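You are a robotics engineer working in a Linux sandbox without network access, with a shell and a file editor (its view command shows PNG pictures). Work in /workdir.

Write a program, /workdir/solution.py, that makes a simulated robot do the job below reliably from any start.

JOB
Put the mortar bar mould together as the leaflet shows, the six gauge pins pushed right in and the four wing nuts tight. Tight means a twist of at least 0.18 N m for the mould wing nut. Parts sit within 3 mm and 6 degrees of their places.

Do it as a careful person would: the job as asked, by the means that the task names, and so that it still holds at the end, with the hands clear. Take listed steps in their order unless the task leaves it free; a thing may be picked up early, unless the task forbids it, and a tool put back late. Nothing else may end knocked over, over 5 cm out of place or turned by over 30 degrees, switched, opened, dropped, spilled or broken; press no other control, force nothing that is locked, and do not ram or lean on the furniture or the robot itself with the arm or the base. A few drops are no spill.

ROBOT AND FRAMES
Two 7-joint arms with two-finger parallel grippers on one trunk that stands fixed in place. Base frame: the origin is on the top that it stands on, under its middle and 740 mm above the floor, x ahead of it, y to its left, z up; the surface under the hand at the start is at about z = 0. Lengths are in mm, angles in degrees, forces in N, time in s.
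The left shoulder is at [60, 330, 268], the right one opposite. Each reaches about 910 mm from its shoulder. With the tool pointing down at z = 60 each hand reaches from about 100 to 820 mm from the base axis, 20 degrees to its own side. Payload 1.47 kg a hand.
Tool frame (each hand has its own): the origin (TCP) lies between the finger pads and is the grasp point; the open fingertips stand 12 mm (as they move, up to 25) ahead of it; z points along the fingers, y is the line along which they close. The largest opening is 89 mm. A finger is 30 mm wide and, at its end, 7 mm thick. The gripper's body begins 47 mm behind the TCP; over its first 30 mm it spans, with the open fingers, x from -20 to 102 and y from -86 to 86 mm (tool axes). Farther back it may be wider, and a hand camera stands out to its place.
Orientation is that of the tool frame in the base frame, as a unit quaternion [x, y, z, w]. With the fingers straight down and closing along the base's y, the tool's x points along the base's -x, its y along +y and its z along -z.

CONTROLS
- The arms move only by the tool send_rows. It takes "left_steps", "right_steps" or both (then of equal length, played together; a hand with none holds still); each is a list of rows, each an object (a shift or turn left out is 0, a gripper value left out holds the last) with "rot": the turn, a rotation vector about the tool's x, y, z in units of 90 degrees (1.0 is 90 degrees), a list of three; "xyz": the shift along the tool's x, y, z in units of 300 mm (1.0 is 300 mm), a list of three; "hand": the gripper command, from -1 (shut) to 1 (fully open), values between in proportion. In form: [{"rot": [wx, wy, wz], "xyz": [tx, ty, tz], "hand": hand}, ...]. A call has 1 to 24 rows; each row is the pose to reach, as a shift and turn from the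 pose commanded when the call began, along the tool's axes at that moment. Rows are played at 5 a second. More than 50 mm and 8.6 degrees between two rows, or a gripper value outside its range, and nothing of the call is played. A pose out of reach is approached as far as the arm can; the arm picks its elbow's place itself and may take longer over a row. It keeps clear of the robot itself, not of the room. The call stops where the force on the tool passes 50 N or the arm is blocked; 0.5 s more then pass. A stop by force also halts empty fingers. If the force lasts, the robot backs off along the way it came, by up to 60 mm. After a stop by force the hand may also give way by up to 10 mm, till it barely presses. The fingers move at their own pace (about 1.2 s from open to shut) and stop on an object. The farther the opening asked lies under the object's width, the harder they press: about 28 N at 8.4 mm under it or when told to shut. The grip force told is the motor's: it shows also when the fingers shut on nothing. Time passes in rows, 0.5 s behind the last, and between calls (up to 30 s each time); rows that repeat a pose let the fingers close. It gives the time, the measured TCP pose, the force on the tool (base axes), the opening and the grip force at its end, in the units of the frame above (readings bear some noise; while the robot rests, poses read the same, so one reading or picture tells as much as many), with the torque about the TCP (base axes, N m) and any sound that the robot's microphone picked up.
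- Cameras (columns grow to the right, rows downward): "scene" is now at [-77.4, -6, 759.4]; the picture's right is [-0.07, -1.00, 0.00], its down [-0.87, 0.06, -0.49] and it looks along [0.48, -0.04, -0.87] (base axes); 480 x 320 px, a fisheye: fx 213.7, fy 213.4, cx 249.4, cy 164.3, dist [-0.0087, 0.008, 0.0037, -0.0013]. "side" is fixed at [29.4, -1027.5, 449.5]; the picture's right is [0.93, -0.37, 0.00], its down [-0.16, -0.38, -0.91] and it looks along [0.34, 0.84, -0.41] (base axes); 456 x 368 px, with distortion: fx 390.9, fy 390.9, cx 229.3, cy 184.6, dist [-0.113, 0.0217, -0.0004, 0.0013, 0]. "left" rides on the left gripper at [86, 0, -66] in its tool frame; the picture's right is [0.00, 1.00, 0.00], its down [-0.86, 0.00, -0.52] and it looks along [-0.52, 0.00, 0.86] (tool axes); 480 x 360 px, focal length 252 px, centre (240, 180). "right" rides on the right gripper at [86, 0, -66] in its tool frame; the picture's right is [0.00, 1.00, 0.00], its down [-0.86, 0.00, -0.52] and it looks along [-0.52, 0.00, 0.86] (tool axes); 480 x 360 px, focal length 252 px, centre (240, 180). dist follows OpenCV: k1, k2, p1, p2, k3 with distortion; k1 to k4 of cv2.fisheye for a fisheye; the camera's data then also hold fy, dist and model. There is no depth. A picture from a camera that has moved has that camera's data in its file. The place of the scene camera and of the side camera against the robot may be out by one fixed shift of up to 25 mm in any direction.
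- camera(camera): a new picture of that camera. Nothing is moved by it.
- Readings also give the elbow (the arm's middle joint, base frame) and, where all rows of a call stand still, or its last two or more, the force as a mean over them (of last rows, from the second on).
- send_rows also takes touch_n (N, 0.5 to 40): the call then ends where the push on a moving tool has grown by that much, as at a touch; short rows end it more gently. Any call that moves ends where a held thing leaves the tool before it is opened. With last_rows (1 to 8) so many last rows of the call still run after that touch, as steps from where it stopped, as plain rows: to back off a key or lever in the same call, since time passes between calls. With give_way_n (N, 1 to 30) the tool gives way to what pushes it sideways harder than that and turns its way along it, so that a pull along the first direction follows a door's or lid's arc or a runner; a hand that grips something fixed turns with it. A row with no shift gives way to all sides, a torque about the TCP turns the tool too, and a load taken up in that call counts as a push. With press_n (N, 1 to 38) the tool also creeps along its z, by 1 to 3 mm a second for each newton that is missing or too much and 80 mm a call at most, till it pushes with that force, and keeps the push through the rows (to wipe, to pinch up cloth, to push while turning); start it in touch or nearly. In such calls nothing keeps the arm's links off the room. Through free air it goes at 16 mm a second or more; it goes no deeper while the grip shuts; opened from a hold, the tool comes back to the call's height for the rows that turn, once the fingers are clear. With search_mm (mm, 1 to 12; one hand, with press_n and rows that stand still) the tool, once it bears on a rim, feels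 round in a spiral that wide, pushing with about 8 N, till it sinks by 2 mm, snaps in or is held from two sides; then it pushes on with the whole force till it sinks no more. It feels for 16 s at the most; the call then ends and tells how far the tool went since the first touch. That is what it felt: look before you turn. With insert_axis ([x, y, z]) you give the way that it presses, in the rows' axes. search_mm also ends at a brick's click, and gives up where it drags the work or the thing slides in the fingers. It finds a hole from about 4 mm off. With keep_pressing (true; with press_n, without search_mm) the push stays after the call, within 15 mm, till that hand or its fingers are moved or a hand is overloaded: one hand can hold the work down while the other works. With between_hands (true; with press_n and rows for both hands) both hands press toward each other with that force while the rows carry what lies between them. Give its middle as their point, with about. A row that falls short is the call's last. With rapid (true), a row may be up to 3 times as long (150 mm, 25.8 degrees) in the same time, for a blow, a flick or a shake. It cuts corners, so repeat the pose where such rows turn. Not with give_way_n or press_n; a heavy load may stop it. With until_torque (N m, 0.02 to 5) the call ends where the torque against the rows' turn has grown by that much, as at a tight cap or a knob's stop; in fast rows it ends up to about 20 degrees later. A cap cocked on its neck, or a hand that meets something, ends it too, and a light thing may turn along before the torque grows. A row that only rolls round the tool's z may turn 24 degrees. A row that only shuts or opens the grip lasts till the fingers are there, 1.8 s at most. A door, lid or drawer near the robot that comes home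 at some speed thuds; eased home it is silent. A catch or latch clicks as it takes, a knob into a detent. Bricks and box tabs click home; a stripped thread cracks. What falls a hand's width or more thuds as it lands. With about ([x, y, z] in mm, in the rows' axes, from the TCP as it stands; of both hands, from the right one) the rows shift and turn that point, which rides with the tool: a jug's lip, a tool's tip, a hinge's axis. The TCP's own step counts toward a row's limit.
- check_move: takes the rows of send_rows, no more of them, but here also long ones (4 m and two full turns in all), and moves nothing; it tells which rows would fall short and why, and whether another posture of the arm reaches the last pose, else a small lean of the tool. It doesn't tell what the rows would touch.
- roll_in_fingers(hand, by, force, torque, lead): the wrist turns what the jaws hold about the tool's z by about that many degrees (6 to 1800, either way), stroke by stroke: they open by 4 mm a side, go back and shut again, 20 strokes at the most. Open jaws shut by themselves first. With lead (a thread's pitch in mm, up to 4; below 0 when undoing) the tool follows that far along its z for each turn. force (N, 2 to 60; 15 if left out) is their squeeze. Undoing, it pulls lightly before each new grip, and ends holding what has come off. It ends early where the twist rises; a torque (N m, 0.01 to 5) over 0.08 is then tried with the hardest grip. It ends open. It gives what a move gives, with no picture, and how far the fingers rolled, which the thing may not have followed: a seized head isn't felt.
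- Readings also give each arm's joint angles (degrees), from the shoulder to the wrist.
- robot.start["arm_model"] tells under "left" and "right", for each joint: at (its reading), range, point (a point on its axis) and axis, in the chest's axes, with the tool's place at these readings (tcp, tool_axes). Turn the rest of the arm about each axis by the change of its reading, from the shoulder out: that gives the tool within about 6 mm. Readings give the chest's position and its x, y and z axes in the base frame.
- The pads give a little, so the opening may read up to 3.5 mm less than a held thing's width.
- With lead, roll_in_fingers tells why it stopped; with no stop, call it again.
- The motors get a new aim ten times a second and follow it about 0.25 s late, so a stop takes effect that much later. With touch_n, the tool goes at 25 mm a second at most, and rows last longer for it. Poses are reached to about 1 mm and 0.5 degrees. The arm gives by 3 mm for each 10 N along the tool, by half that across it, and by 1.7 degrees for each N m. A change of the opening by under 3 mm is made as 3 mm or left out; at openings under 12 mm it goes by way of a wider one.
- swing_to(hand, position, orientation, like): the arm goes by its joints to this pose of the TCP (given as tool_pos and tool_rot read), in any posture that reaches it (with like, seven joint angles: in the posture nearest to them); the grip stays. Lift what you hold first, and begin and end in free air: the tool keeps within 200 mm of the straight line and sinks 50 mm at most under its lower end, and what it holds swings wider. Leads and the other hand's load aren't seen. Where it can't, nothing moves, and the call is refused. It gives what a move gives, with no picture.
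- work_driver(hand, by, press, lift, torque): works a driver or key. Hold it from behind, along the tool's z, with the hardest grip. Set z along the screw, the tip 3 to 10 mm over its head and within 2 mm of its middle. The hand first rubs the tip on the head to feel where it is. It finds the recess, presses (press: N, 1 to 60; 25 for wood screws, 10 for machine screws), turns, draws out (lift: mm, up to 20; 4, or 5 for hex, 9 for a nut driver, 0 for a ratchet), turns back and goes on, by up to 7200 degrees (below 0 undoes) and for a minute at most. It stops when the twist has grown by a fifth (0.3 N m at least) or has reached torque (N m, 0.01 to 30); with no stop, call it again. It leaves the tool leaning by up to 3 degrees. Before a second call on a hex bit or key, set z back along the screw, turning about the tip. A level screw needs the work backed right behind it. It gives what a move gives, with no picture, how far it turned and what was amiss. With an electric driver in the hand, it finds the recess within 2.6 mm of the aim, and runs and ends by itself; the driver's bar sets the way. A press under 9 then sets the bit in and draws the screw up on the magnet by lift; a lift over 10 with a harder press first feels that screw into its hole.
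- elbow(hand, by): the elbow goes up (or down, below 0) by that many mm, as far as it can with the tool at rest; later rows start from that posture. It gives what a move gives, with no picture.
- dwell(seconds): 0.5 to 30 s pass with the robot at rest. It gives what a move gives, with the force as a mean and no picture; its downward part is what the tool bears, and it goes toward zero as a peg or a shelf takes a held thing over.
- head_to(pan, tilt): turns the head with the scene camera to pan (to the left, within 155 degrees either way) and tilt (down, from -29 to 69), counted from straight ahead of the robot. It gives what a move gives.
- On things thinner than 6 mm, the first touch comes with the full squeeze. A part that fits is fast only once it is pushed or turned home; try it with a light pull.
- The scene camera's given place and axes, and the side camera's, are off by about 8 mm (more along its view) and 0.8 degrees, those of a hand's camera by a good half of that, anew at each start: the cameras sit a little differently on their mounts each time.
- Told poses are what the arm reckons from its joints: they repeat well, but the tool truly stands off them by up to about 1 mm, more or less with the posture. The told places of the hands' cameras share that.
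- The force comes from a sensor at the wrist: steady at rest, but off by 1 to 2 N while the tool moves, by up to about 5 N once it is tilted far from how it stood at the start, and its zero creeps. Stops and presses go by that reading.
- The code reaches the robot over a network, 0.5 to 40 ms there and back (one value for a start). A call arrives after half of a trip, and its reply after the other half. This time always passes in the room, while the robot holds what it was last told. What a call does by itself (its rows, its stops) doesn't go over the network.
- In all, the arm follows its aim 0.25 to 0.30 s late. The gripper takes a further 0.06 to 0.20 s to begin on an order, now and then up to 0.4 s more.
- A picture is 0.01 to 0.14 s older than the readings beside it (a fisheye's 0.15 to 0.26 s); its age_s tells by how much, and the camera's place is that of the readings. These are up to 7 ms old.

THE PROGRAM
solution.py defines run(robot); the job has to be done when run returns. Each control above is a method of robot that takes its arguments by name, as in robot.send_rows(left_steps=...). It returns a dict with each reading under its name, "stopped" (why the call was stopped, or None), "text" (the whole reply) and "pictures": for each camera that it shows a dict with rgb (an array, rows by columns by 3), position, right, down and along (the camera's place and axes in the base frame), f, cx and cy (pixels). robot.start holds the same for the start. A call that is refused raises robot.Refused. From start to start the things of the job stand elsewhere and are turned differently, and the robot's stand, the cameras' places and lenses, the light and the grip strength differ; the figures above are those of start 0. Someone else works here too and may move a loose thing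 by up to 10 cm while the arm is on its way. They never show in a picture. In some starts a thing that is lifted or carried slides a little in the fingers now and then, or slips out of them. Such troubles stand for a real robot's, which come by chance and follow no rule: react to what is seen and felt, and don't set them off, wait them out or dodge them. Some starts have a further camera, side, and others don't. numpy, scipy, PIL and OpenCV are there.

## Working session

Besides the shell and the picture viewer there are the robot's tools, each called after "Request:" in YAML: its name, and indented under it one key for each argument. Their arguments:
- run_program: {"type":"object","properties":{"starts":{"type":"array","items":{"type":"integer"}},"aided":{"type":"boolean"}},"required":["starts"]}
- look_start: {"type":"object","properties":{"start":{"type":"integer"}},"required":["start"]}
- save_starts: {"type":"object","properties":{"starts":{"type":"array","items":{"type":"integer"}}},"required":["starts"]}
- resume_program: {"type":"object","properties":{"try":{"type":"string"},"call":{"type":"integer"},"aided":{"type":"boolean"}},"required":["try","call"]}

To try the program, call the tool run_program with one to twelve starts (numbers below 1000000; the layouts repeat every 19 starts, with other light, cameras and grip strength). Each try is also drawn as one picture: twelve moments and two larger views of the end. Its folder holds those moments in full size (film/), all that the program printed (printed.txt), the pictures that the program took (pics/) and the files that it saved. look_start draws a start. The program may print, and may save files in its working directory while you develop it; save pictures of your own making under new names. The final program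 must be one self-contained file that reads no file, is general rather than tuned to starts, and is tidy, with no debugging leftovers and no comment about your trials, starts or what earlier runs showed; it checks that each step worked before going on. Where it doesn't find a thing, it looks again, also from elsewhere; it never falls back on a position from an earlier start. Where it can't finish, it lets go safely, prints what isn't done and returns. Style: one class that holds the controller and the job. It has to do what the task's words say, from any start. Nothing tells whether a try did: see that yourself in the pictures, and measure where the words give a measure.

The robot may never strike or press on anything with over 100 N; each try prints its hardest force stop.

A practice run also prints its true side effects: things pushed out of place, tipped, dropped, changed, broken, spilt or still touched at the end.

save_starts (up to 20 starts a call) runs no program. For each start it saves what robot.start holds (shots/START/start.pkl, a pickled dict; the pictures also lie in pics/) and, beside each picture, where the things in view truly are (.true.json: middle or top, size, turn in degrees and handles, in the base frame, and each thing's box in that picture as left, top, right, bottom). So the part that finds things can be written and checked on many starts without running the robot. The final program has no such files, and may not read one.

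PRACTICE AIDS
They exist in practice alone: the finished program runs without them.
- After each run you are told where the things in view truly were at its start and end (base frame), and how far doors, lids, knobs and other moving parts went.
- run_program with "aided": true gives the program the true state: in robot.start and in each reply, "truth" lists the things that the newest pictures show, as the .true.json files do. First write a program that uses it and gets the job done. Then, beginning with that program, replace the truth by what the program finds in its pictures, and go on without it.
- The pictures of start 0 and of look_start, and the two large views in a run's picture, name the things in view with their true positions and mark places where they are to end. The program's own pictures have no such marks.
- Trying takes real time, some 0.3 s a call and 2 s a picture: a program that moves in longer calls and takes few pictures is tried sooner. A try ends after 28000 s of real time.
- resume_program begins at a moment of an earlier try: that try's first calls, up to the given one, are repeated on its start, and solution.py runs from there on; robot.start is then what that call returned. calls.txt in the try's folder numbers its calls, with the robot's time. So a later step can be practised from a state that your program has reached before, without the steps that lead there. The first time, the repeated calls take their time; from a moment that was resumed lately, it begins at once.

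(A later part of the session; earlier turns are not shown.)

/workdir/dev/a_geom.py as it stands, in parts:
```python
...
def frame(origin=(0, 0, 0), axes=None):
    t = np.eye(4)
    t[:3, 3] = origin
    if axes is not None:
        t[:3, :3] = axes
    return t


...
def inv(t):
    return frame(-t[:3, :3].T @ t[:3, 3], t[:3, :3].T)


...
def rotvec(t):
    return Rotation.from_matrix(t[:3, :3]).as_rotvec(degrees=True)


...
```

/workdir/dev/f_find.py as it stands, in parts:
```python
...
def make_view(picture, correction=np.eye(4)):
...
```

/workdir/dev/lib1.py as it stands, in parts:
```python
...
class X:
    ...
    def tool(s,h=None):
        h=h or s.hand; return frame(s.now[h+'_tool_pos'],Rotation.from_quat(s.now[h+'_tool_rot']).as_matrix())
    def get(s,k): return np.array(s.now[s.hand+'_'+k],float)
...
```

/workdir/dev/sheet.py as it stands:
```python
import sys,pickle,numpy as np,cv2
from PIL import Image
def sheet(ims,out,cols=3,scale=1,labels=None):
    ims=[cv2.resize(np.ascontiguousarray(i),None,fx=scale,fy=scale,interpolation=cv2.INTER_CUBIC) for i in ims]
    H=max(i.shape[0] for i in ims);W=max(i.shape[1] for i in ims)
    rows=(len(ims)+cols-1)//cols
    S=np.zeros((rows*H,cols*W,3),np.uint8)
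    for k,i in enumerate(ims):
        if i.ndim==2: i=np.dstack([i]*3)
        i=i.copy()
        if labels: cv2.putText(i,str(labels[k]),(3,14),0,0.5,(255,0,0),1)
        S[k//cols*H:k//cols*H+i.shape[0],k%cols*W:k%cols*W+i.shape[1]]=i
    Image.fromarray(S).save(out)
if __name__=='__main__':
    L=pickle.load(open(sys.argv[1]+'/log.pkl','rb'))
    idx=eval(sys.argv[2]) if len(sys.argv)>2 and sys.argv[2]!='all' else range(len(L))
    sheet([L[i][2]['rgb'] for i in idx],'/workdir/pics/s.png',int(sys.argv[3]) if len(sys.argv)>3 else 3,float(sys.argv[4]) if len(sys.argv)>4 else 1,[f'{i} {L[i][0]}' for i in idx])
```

```bash
cd /workdir; grep -v "dq\|chest\|head pan" runs/008_start0/printed.txt | cut -c1-230 | sed 's/the commanded pose.*one//; s/ e=\[[^]]*\] \[[^]]*\]//' | awk 'NR==1||NR>20' | head -70; python3 dev/sheet.py runs/008_start0 "[12,13,14,15,21,22]" 3 1
```

```text
/workdir/runs/008_start0 True
TRUTH on {'centre': [325.0, 4.0, 32.0], 'yaw': -98.0, 'tilt': 0, 'foot_top_z': [12.0, 52.0]}
jaws 30 t=37.1 p=[314.7   5.8  49.8] F=[-0.3 -0.1 -0.2] T=[ 0.01 -0.05  0.  ] w=30.0 J7=-136.2 
line t=38.2 p=[314.5   7.6 146. ] F=[0.2 0.2 0. ] T=[-0.02  0.02  0.01] w=30.0 J7=-136.7 
TRUTH off {'centre': [325.0, 4.0, 32.0], 'yaw': -98.0, 'tilt': 0, 'foot_top_z': [12.0, 52.0]}
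swing t=40.6 p=[503.  110.9 460.4] F=[ 0.2 -0.4  0.4] T=[0.07 0.06 0.  ] w=30.0 J7=-136.5 
swing t=42.1 p=[411.9 328.7 736.6] F=[-0.6  0.4  0.5] T=[ 0.    0.01 -0.06] w=30.0 J7=-136.3 
swing t=45.6 p=[ 132.  -517.5  138.6] F=[-0.3  0.1 -0.1] T=[-0.01 -0.04  0.  ] w=88.8 J7=0.5 
jaws 30 t=47.4 p=[ 132.2 -517.5  139.1] F=[-0.2 -0.4 -0.1] T=[ 0.07 -0.04  0.  ] w=29.5 J7=0.8 
TRUTH pre {'centre': [135.0, -508.0, 20.0], 'yaw': 166.0, 'tilt': 0, 'foot_top_z': [0.0, 40.0]}
line t=50.1 p=[ 132.1 -517.5   38.8] F=[-0.2 -0.1  0.2] T=[ 0.02 -0.04  0.01] w=29.5 J7=77.3 
jaws 0 t=51.5 p=[ 132.1 -517.4   38.6] F=[-0.7  0.3  0.3] T=[ 0.02 -0.04  0.05] w=12.0 J7=77.2 
line t=53.4 p=[ 132.8 -518.5  139.4] F=[-0.3 -0.2 -6.8] T=[-0.03 -0.03 -0.01] w=12.0 J7=73.2 
TRUTH held {'centre': [136.0, -509.0, 121.0], 'yaw': 166.0, 'tilt': 0, 'foot_top_z': [100.0, 141.0]}
swing t=55.3 p=[ 310.7 -167.6  150.7] F=[-0.2 -0.1 -6.8] T=[ 0.01 -0.1   0.  ] w=12.0 J7=40.1 
line t=57.0 p=[ 311.6 -166.9  109.1] F=[-0.5 -0.1 -6.7] T=[ 0.02 -0.14  0.  ] w=12.0 J7=40.2 
TRUTH over {'centre': [302.0, -165.0, 91.0], 'yaw': -98.0, 'tilt': 0, 'foot_top_z': [70.0, 112.0]}
line t=58.4 p=[ 311.7 -167.   102.8] F=[-0.7 -0.5 -5.8] T=[-0.03 -0.07  0.05] w=12.0 J7=40.2 stopped in row 4 (right hand): the force on the tool changed by as much as was asked; the commanded pose
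TRUTH on {'centre': [302.0, -165.0, 85.0], 'yaw': -98.0, 'tilt': 1, 'foot_top_z': [65.0, 105.0]}
search t=61.4 p=[ 309.7 -167.4   95.6] F=[ 1.3 -0.7 -5.9] T=[-0.01 -0.11 -0.04] w=12.0 J7=40.1 stopped in row 5 (right hand): it sank and bears again, or is held from two sides; the commanded pose is 
ce the first touch: [-2.3, -0.6, -7.1]
stopped in row 5 (right hand): it sank and bears again, or is held from two sides; 
TRUTH on {'centre': [300.0, -165.0, 77.0], 'yaw': -98.0, 'tilt': 5, 'foot_top_z': [48.0, 106.0]}
jaws 30 t=62.8 p=[ 309.9 -166.9   95.7] F=[-0.4 -0.2  0. ] T=[ 0.03 -0.07  0.  ] w=30.0 J7=40.2 
line t=63.9 p=[ 309.3 -167.1  196. ] F=[-0.3 -0.2  0.2] T=[ 0.03 -0.05  0.  ] w=30.0 J7=39.8 
TRUTH off {'centre': [300.0, -165.0, 77.0], 'yaw': -98.0, 'tilt': 5, 'foot_top_z': [48.0, 106.0]}
swing t=65.9 p=[ 267.8 -279.8  138.9] F=[-0.3 -0.2 -0.2] T=[ 0.04 -0.03  0.  ] w=30.0 J7=-4.5 
jaws 30 t=66.6 p=[ 267.9 -279.6  139.3] F=[-0.5 -0.1  0.1] T=[ 0.03 -0.09  0.  ] w=30.0 J7=-4.4 
TRUTH pre {'centre': [258.0, -277.0, 20.0], 'yaw': -16.0, 'tilt': 0, 'foot_top_z': [0.0, 40.0]}
line t=68.3 p=[ 267.6 -279.3   39.5] F=[-0.3 -0.2  0.2] T=[ 0.04 -0.05  0.  ] w=30.0 J7=11.6 
jaws 0 t=69.7 p=[ 267.4 -279.5   39.3] F=[-0.7 -1.   0.1] T=[0.02 0.06 0.  ] w=9.9 J7=11.5 
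line t=70.8 p=[ 267.5 -280.   138.4] F=[-0.2  0.  -5.1] T=[-0.01 -0.09  0.  ] w=9.9 J7=12.7 
TRUTH held {'centre': [257.0, -277.0, 119.0], 'yaw': -16.0, 'tilt': 0, 'foot_top_z': [99.0, 140.0]}
swing t=73.4 p=[339.6 -74.9 151.3] F=[-0.3 -0.1 -5.1] T=[ 0.08 -0.04  0.  ] w=9.9 J7=-40.1 
line t=75.2 p=[339.5 -74.  109.7] F=[-0.5 -0.3 -4.8] T=[ 0.11 -0.08  0.  ] w=9.9 J7=-40.0 
TRUTH over {'centre': [339.0, -84.0, 92.0], 'yaw': 82.0, 'tilt': 6, 'foot_top_z': [63.0, 121.0]}
line t=77.1 p=[339.8 -74.3  91.9] F=[ 0.  -0.2 -5. ] T=[0.1 0.  0. ] w=9.9 J7=-40.0 stopped in row 7 (right hand): the force on the tool changed by as much as was asked; the commanded pose now lies
TRUTH on {'centre': [339.0, -85.0, 73.0], 'yaw': 82.0, 'tilt': 0, 'foot_top_z': [53.0, 93.0]}
search t=82.6 p=[339.2 -71.9  73.7] F=[-0.3 -0.1 -1.5] T=[-0.14 -0.04  0.  ] w=9.9 J7=-47.8 stopped in row 5 (right hand): it sank and bears again, or is held from two sides; the commanded pose is 
ent since the first touch: [-1.5, 1.0, -17.1]
stopped in row 5 (right hand): it sank and bears again, or is held from two sides; 
TRUTH on {'centre': [339.0, -81.0, 52.0], 'yaw': 83.0, 'tilt': 15, 'foot_top_z': [12.0, 92.0]}
jaws 30 t=84.0 p=[339.2 -71.9  73.6] F=[-0.4 -0.3  0.1] T=[ 0.04 -0.06 -0.02] w=29.5 J7=-47.8 
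line t=85.1 p=[339.6 -72.  173.5] F=[-0.5 -0.3  0.1] T=[ 0.06 -0.08 -0.02] w=29.5 J7=-45.3 
TRUTH off {'centre': [339.0, -81.0, 52.0], 'yaw': 82.0, 'tilt': 15, 'foot_top_z': [12.0, 92.0]}
swing t=87.6 p=[ 494.  -155.4  476.4] F=[-0.4 -0.2 -0.1] T=[ 0.03 -0.07 -0.01] w=29.5 J7=-45.4 
swing t=89.2 p=[ 412.1 -329.9  736.6] F=[-0.4 -0.4  0.2] T=[ 0.03 -0.04  0.04] w=29.5 J7=-44.9 
swing t=93.6 p=[127.1  54.8 139.6] F=[0.1 0.1 0.1] T=[-0.01  0.    0.  ] w=30.0 J7=9.5 
jaws 30 t=94.3 p=[127.   54.9 139.4] F=[0.1 0.1 0.1] T=[-0.02  0.    0.  ] w=30.0 J7=9.5 
TRUTH pre {'centre': [123.0, 64.0, 20.0], 'yaw': 114.0, 'tilt': 0, 'foot_top_z': [0.0, 40.0]}
line t=95.5 p=[127.5  55.   39.1] F=[-0.7  0.2  0.3] T=[-0.02 -0.11  0.  ] w=30.0 J7=9.5 
jaws 0 t=97.1 p=[127.4  55.5  39.2] F=[-0.7  0.4 -0.1] T=[ 0.03 -0.06  0.  ] w=9.9 J7=9.1 
line t=98.4 p=[126.7  55.5 138.6] F=[-0.3 -0.3 -4.8] T=[-0.01 -0.07 -0.01] w=9.9 J7=9.6 
TRUTH held {'centre': [123.0, 65.0, 120.0], 'yaw': 114.0, 'tilt': 0, 'foot_top_z': [100.0, 140.0]}
swing t=100.2 p=[287.4 -86.8 151.1] F=[ 0.   0.  -5.1] T=[-0.05  0.    0.  ] w=9.9 J7=-36.8 
line t=101.2 p=[287.1 -87.  109. ] F=[ 0.  -0.4 -4.6] T=[ 0.   -0.01  0.  ] w=9.9 J7=-36.8 
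TRUTH over {'centre': [289.0, -77.0, 90.0], 'yaw': 82.0, 'tilt': 0, 'foot_top_z': [70.0, 110.0]}
line t=103.2 p=[287.5 -87.   90.1] F=[-0.3  0.1 -4.9] T=[-0.08 -0.05 -0.01] w=9.9 J7=-36.8 stopped in row 8 (left hand): the force on the tool changed by as much as was asked; the commanded pose no
TRUTH on {'centre': [289.0, -77.0, 70.0], 'yaw': 82.0, 'tilt': 5, 'foot_top_z': [43.0, 97.0]}
search t=106.9 p=[287.2 -88.9  73.7] F=[ 0.  -2.5 -3.1] T=[-0.11 -0.06 -0.07] w=9.9 J7=-39.0 stopped in row 5 (left hand): it sank and bears again, or is held from two sides; the commanded pose is 
went since the first touch: [-0.6, -1.2, -7.9]
stopped in row 5 (left hand): it sank and bears again, or is held from two sides; 
TRUTH on {'centre': [289.0, -79.0, 52.0], 'yaw': 83.0, 'tilt': 15, 'foot_top_z': [12.0, 92.0]}
jaws 30 t=108.1 p=[287.2 -88.9  73.7] F=[-0.2  0.   0.2] T=[ 0.   -0.03  0.  ] w=29.5 J7=-39.0 
line t=109.4 p=[287.1 -88.6 174.3] F=[ 0.2 -0.2 -0.1] T=[ 0.02  0.01 -0.01] w=29.5 J7=-37.8 
TRUTH off {'centre': [289.0, -79.0, 52.0], 'yaw': 83.0, 'tilt': 15, 'foot_top_z': [12.0, 92.0]}
swing t=112.2 p=[425.7 112.7 127. ] F=[-0.3  0.1  0. ] T=[-0.02 -0.05  0.  ] w=29.5 J7=63.2 
jaws 34 t=113.1 p=[425.7 112.6 127. ] F=[-0.3  0.1  0. ] T=[-0.03 -0.06  0.  ] w=33.6 J7=63.2 
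line t=114.2 p=[425.4 113.   27.1] F=[0.1 0.4 0.2] T=[-0.06  0.01  0.  ] w=33.6 J7=58.4 
jaws 0 t=115.6 p=[425.  112.5  26.5] F=[-0.2 -0.2  0.1] T=[ 0.04 -0.03  0.  ] w=16.0 J7=58.5 
```

View /workdir/pics/s.png

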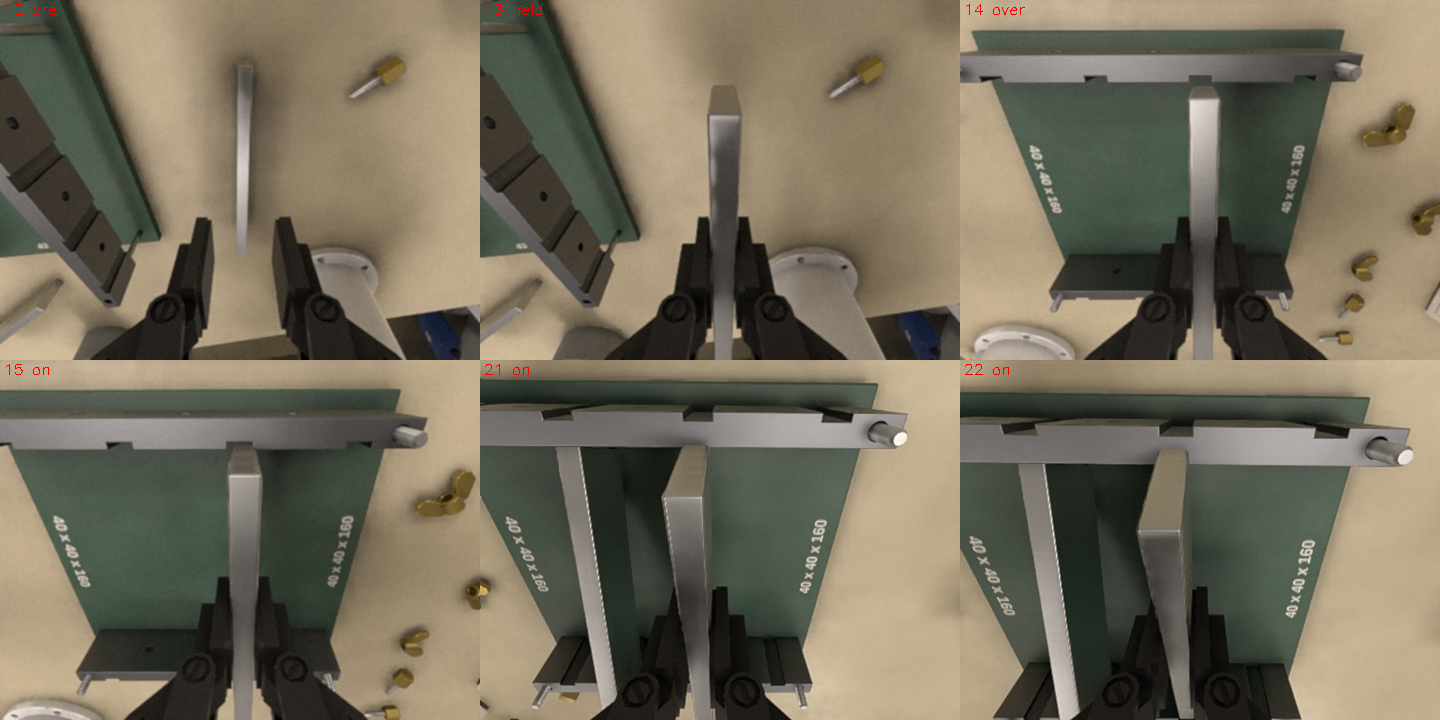

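```bash
cd /workdir/dev; python3 - <<'E'
from dbg import *
for r in('007','008'):
  L=pickle.load(open(f'/workdir/runs/{r}_start0/log.pkl','rb'))
  for n,c,p,now,tr,aim in L:
    if n in('on','off'): continue
    v=make_view(p); t=frame(now[c+'_tool_pos'],Rotation.from_quat(now[c+'_tool_rot']).as_matrix())
    print(n,c,'cam-aim',v.tool[:3,3]-aim[:3,3],rotvec(v.tool@inv(aim)),'tool-aim',t[:3,3]-aim[:3,3],rotvec(t@inv(aim)),'cam-tool(local)',(inv(t)@v.tool)[:3,3],p.get('age_s'))
E
cat ../runs/008_start0/pics/$(ls ../runs/008_start0/pics | grep left.json | sed -n 3p); ls ../runs/008_start0/pics | tail -3; head -5 ../runs/008_start0/calls.txt | cut -c1-300
```

```text
pre left cam-aim [-0.48  1.   -0.01] [-0.09 -0.08  0.03] tool-aim [ 0.28  0.38 -0.1 ] [-0.09 -0.07 -0.09] cam-tool(local) [-0.45  0.87 -0.09] 0.041
held left cam-aim [-0.18  0.46  0.97] [-0.14  0.07  0.05] tool-aim [ 0.58 -0.22  1.1 ] [-0.16  0.02 -0.09] cam-tool(local) [-0.5   0.88  0.13] 0.028
over left cam-aim [-0.44  1.01  0.39] [-0.06  0.08  0.28] tool-aim [ 0.63 -0.05  0.5 ] [-0.11  0.12  0.2 ] cam-tool(local) [1.21 0.91 0.11] 0.021
nut left cam-aim [-0.77  1.02  0.94] [-0.1  -0.02  0.02] tool-aim [-0.2  0.3  1. ] [-0.11  0.   -0.11] cam-tool(local) [0.57 0.72 0.06] 0.022
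pre left cam-aim [-0.43  0.94 -0.23] [-0.11 -0.09  0.21] tool-aim [ 0.28  0.38 -0.3 ] [-0.09 -0.07  0.07] cam-tool(local) [-0.4   0.81 -0.07] 0.043
held left cam-aim [-1.49  0.49 -0.4 ] [-0.09  0.22  0.29] tool-aim [-0.72 -0.22 -0.2 ] [-0.22  0.27  0.23] cam-tool(local) [-0.53  0.9   0.2 ] 0.026
over left cam-aim [-0.76  1.29 -0.75] [0.04 0.29 0.2 ] tool-aim [ 0.44  0.04 -0.7 ] [0.02 0.23 0.12] cam-tool(local) [1.35 1.08 0.05] 0.04
pre right cam-aim [0.06 0.31 0.18] [ 0.07  0.05 -0.05] tool-aim [-0.38  0.2   0.1 ] [-0.   -0.   -0.22] cam-tool(local) [-0.21 -0.41 -0.08] 0.036
held right cam-aim [ 0.77 -0.72  0.23] [-0.09  0.12  0.1 ] tool-aim [ 0.22 -0.8   0.4 ] [-0.14  0.18  0.03] cam-tool(local) [-0.21 -0.52  0.17] 0.031
over right cam-aim [0.75 0.59 0.07] [ 0.06 -0.09  0.09] tool-aim [0.06 0.26 0.1 ] [-0.01 -0.11  0.  ] cam-tool(local) [ 0.63 -0.41  0.03] 0.031
pre right cam-aim [1.34 0.53 0.23] [-0.04 -0.18  0.22] tool-aim [0.29 0.16 0.3 ] [-0.03 -0.23  0.13] cam-tool(local) [ 0.91 -0.65  0.08] 0.056
held right cam-aim [ 0.39 -0.14 -0.41] [-0.12 -0.04  0.2 ] tool-aim [-0.11 -0.24 -0.6 ] [-0.13 -0.1   0.13] cam-tool(local) [ 0.46 -0.24 -0.19] 0.052
over right cam-aim [0.72 0.73 0.7 ] [ 0.1   0.23 -0.14] tool-aim [0.07 0.09 0.7 ] [ 0.17  0.15 -0.23] cam-tool(local) [0.72 0.55 0.  ] 0.038
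pre left cam-aim [-0.64  0.32  0.14] [ 0.2  -0.05  0.16] tool-aim [-0.07  0.04  0.4 ] [ 0.1  -0.06  0.08] cam-tool(local) [-0.5   0.41  0.26] 0.05
held left cam-aim [-0.83  0.89 -0.23] [-0.17  0.01  0.17] tool-aim [-0.37  0.64 -0.4 ] [-0.25  0.03  0.08] cam-tool(local) [-0.42  0.32 -0.17] 0.028
over left cam-aim [-1.    0.65 -0.02] [0.05 0.02 0.33] tool-aim [-0.07  0.11  0.  ] [-0.   -0.    0.26] cam-tool(local) [-0.41  0.99  0.02] 0.029
pin left cam-aim [-0.27  1.22  0.56] [-0.07  0.16  0.12] tool-aim [-0.24  0.27  0.6 ] [-0.03  0.11  0.04] cam-tool(local) [ 0.48 -0.82  0.04] 0.052
pin left cam-aim [-0.58  0.88  0.18] [ 0.08  0.   -0.05] tool-aim [-0.11 -0.02  0.4 ] [ 0.16 -0.01 -0.07] cam-tool(local) [ 0.82 -0.59  0.22] 0.053
pin left cam-aim [ 0.11  2.28 -0.55] [0.18 0.05 0.02] tool-aim [ 0.33  1.19 -0.5 ] [ 0.16 -0.01 -0.07] cam-tool(local) [ 1.05 -0.37  0.05] 0.053
pin left cam-aim [-0.45  1.08 -0.05] [-0.05 -0.03  0.07] tool-aim [-0.04  0.23 -0.06] [0. 0. 0.] cam-tool(local) [ 0.79 -0.52 -0.01] 0.021
pin left cam-aim [-0.15  1.34 -0.04] [ 0.   -0.05  0.07] tool-aim [-0.11  0.18  0.12] [0. 0. 0.] cam-tool(local) [ 1.13 -0.21  0.21] 0.041
{"position": [239.2, 133.5, 204.3], "right": [-0.9792, 0.203, 0.0034], "down": [0.1758, 0.8391, 0.5149], "along": [0.1016, 0.5047, -0.8573], "f": 251.9, "cx": 240.0, "cy": 180.0, "age_s": 0.026}106_left.png
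109_left.json
109_left.png
1 1.5 s swing_to
2 3.0 s swing_to
3 5.1 s swing_to
4 6.6 s send_rows
5 6.6 s camera
```

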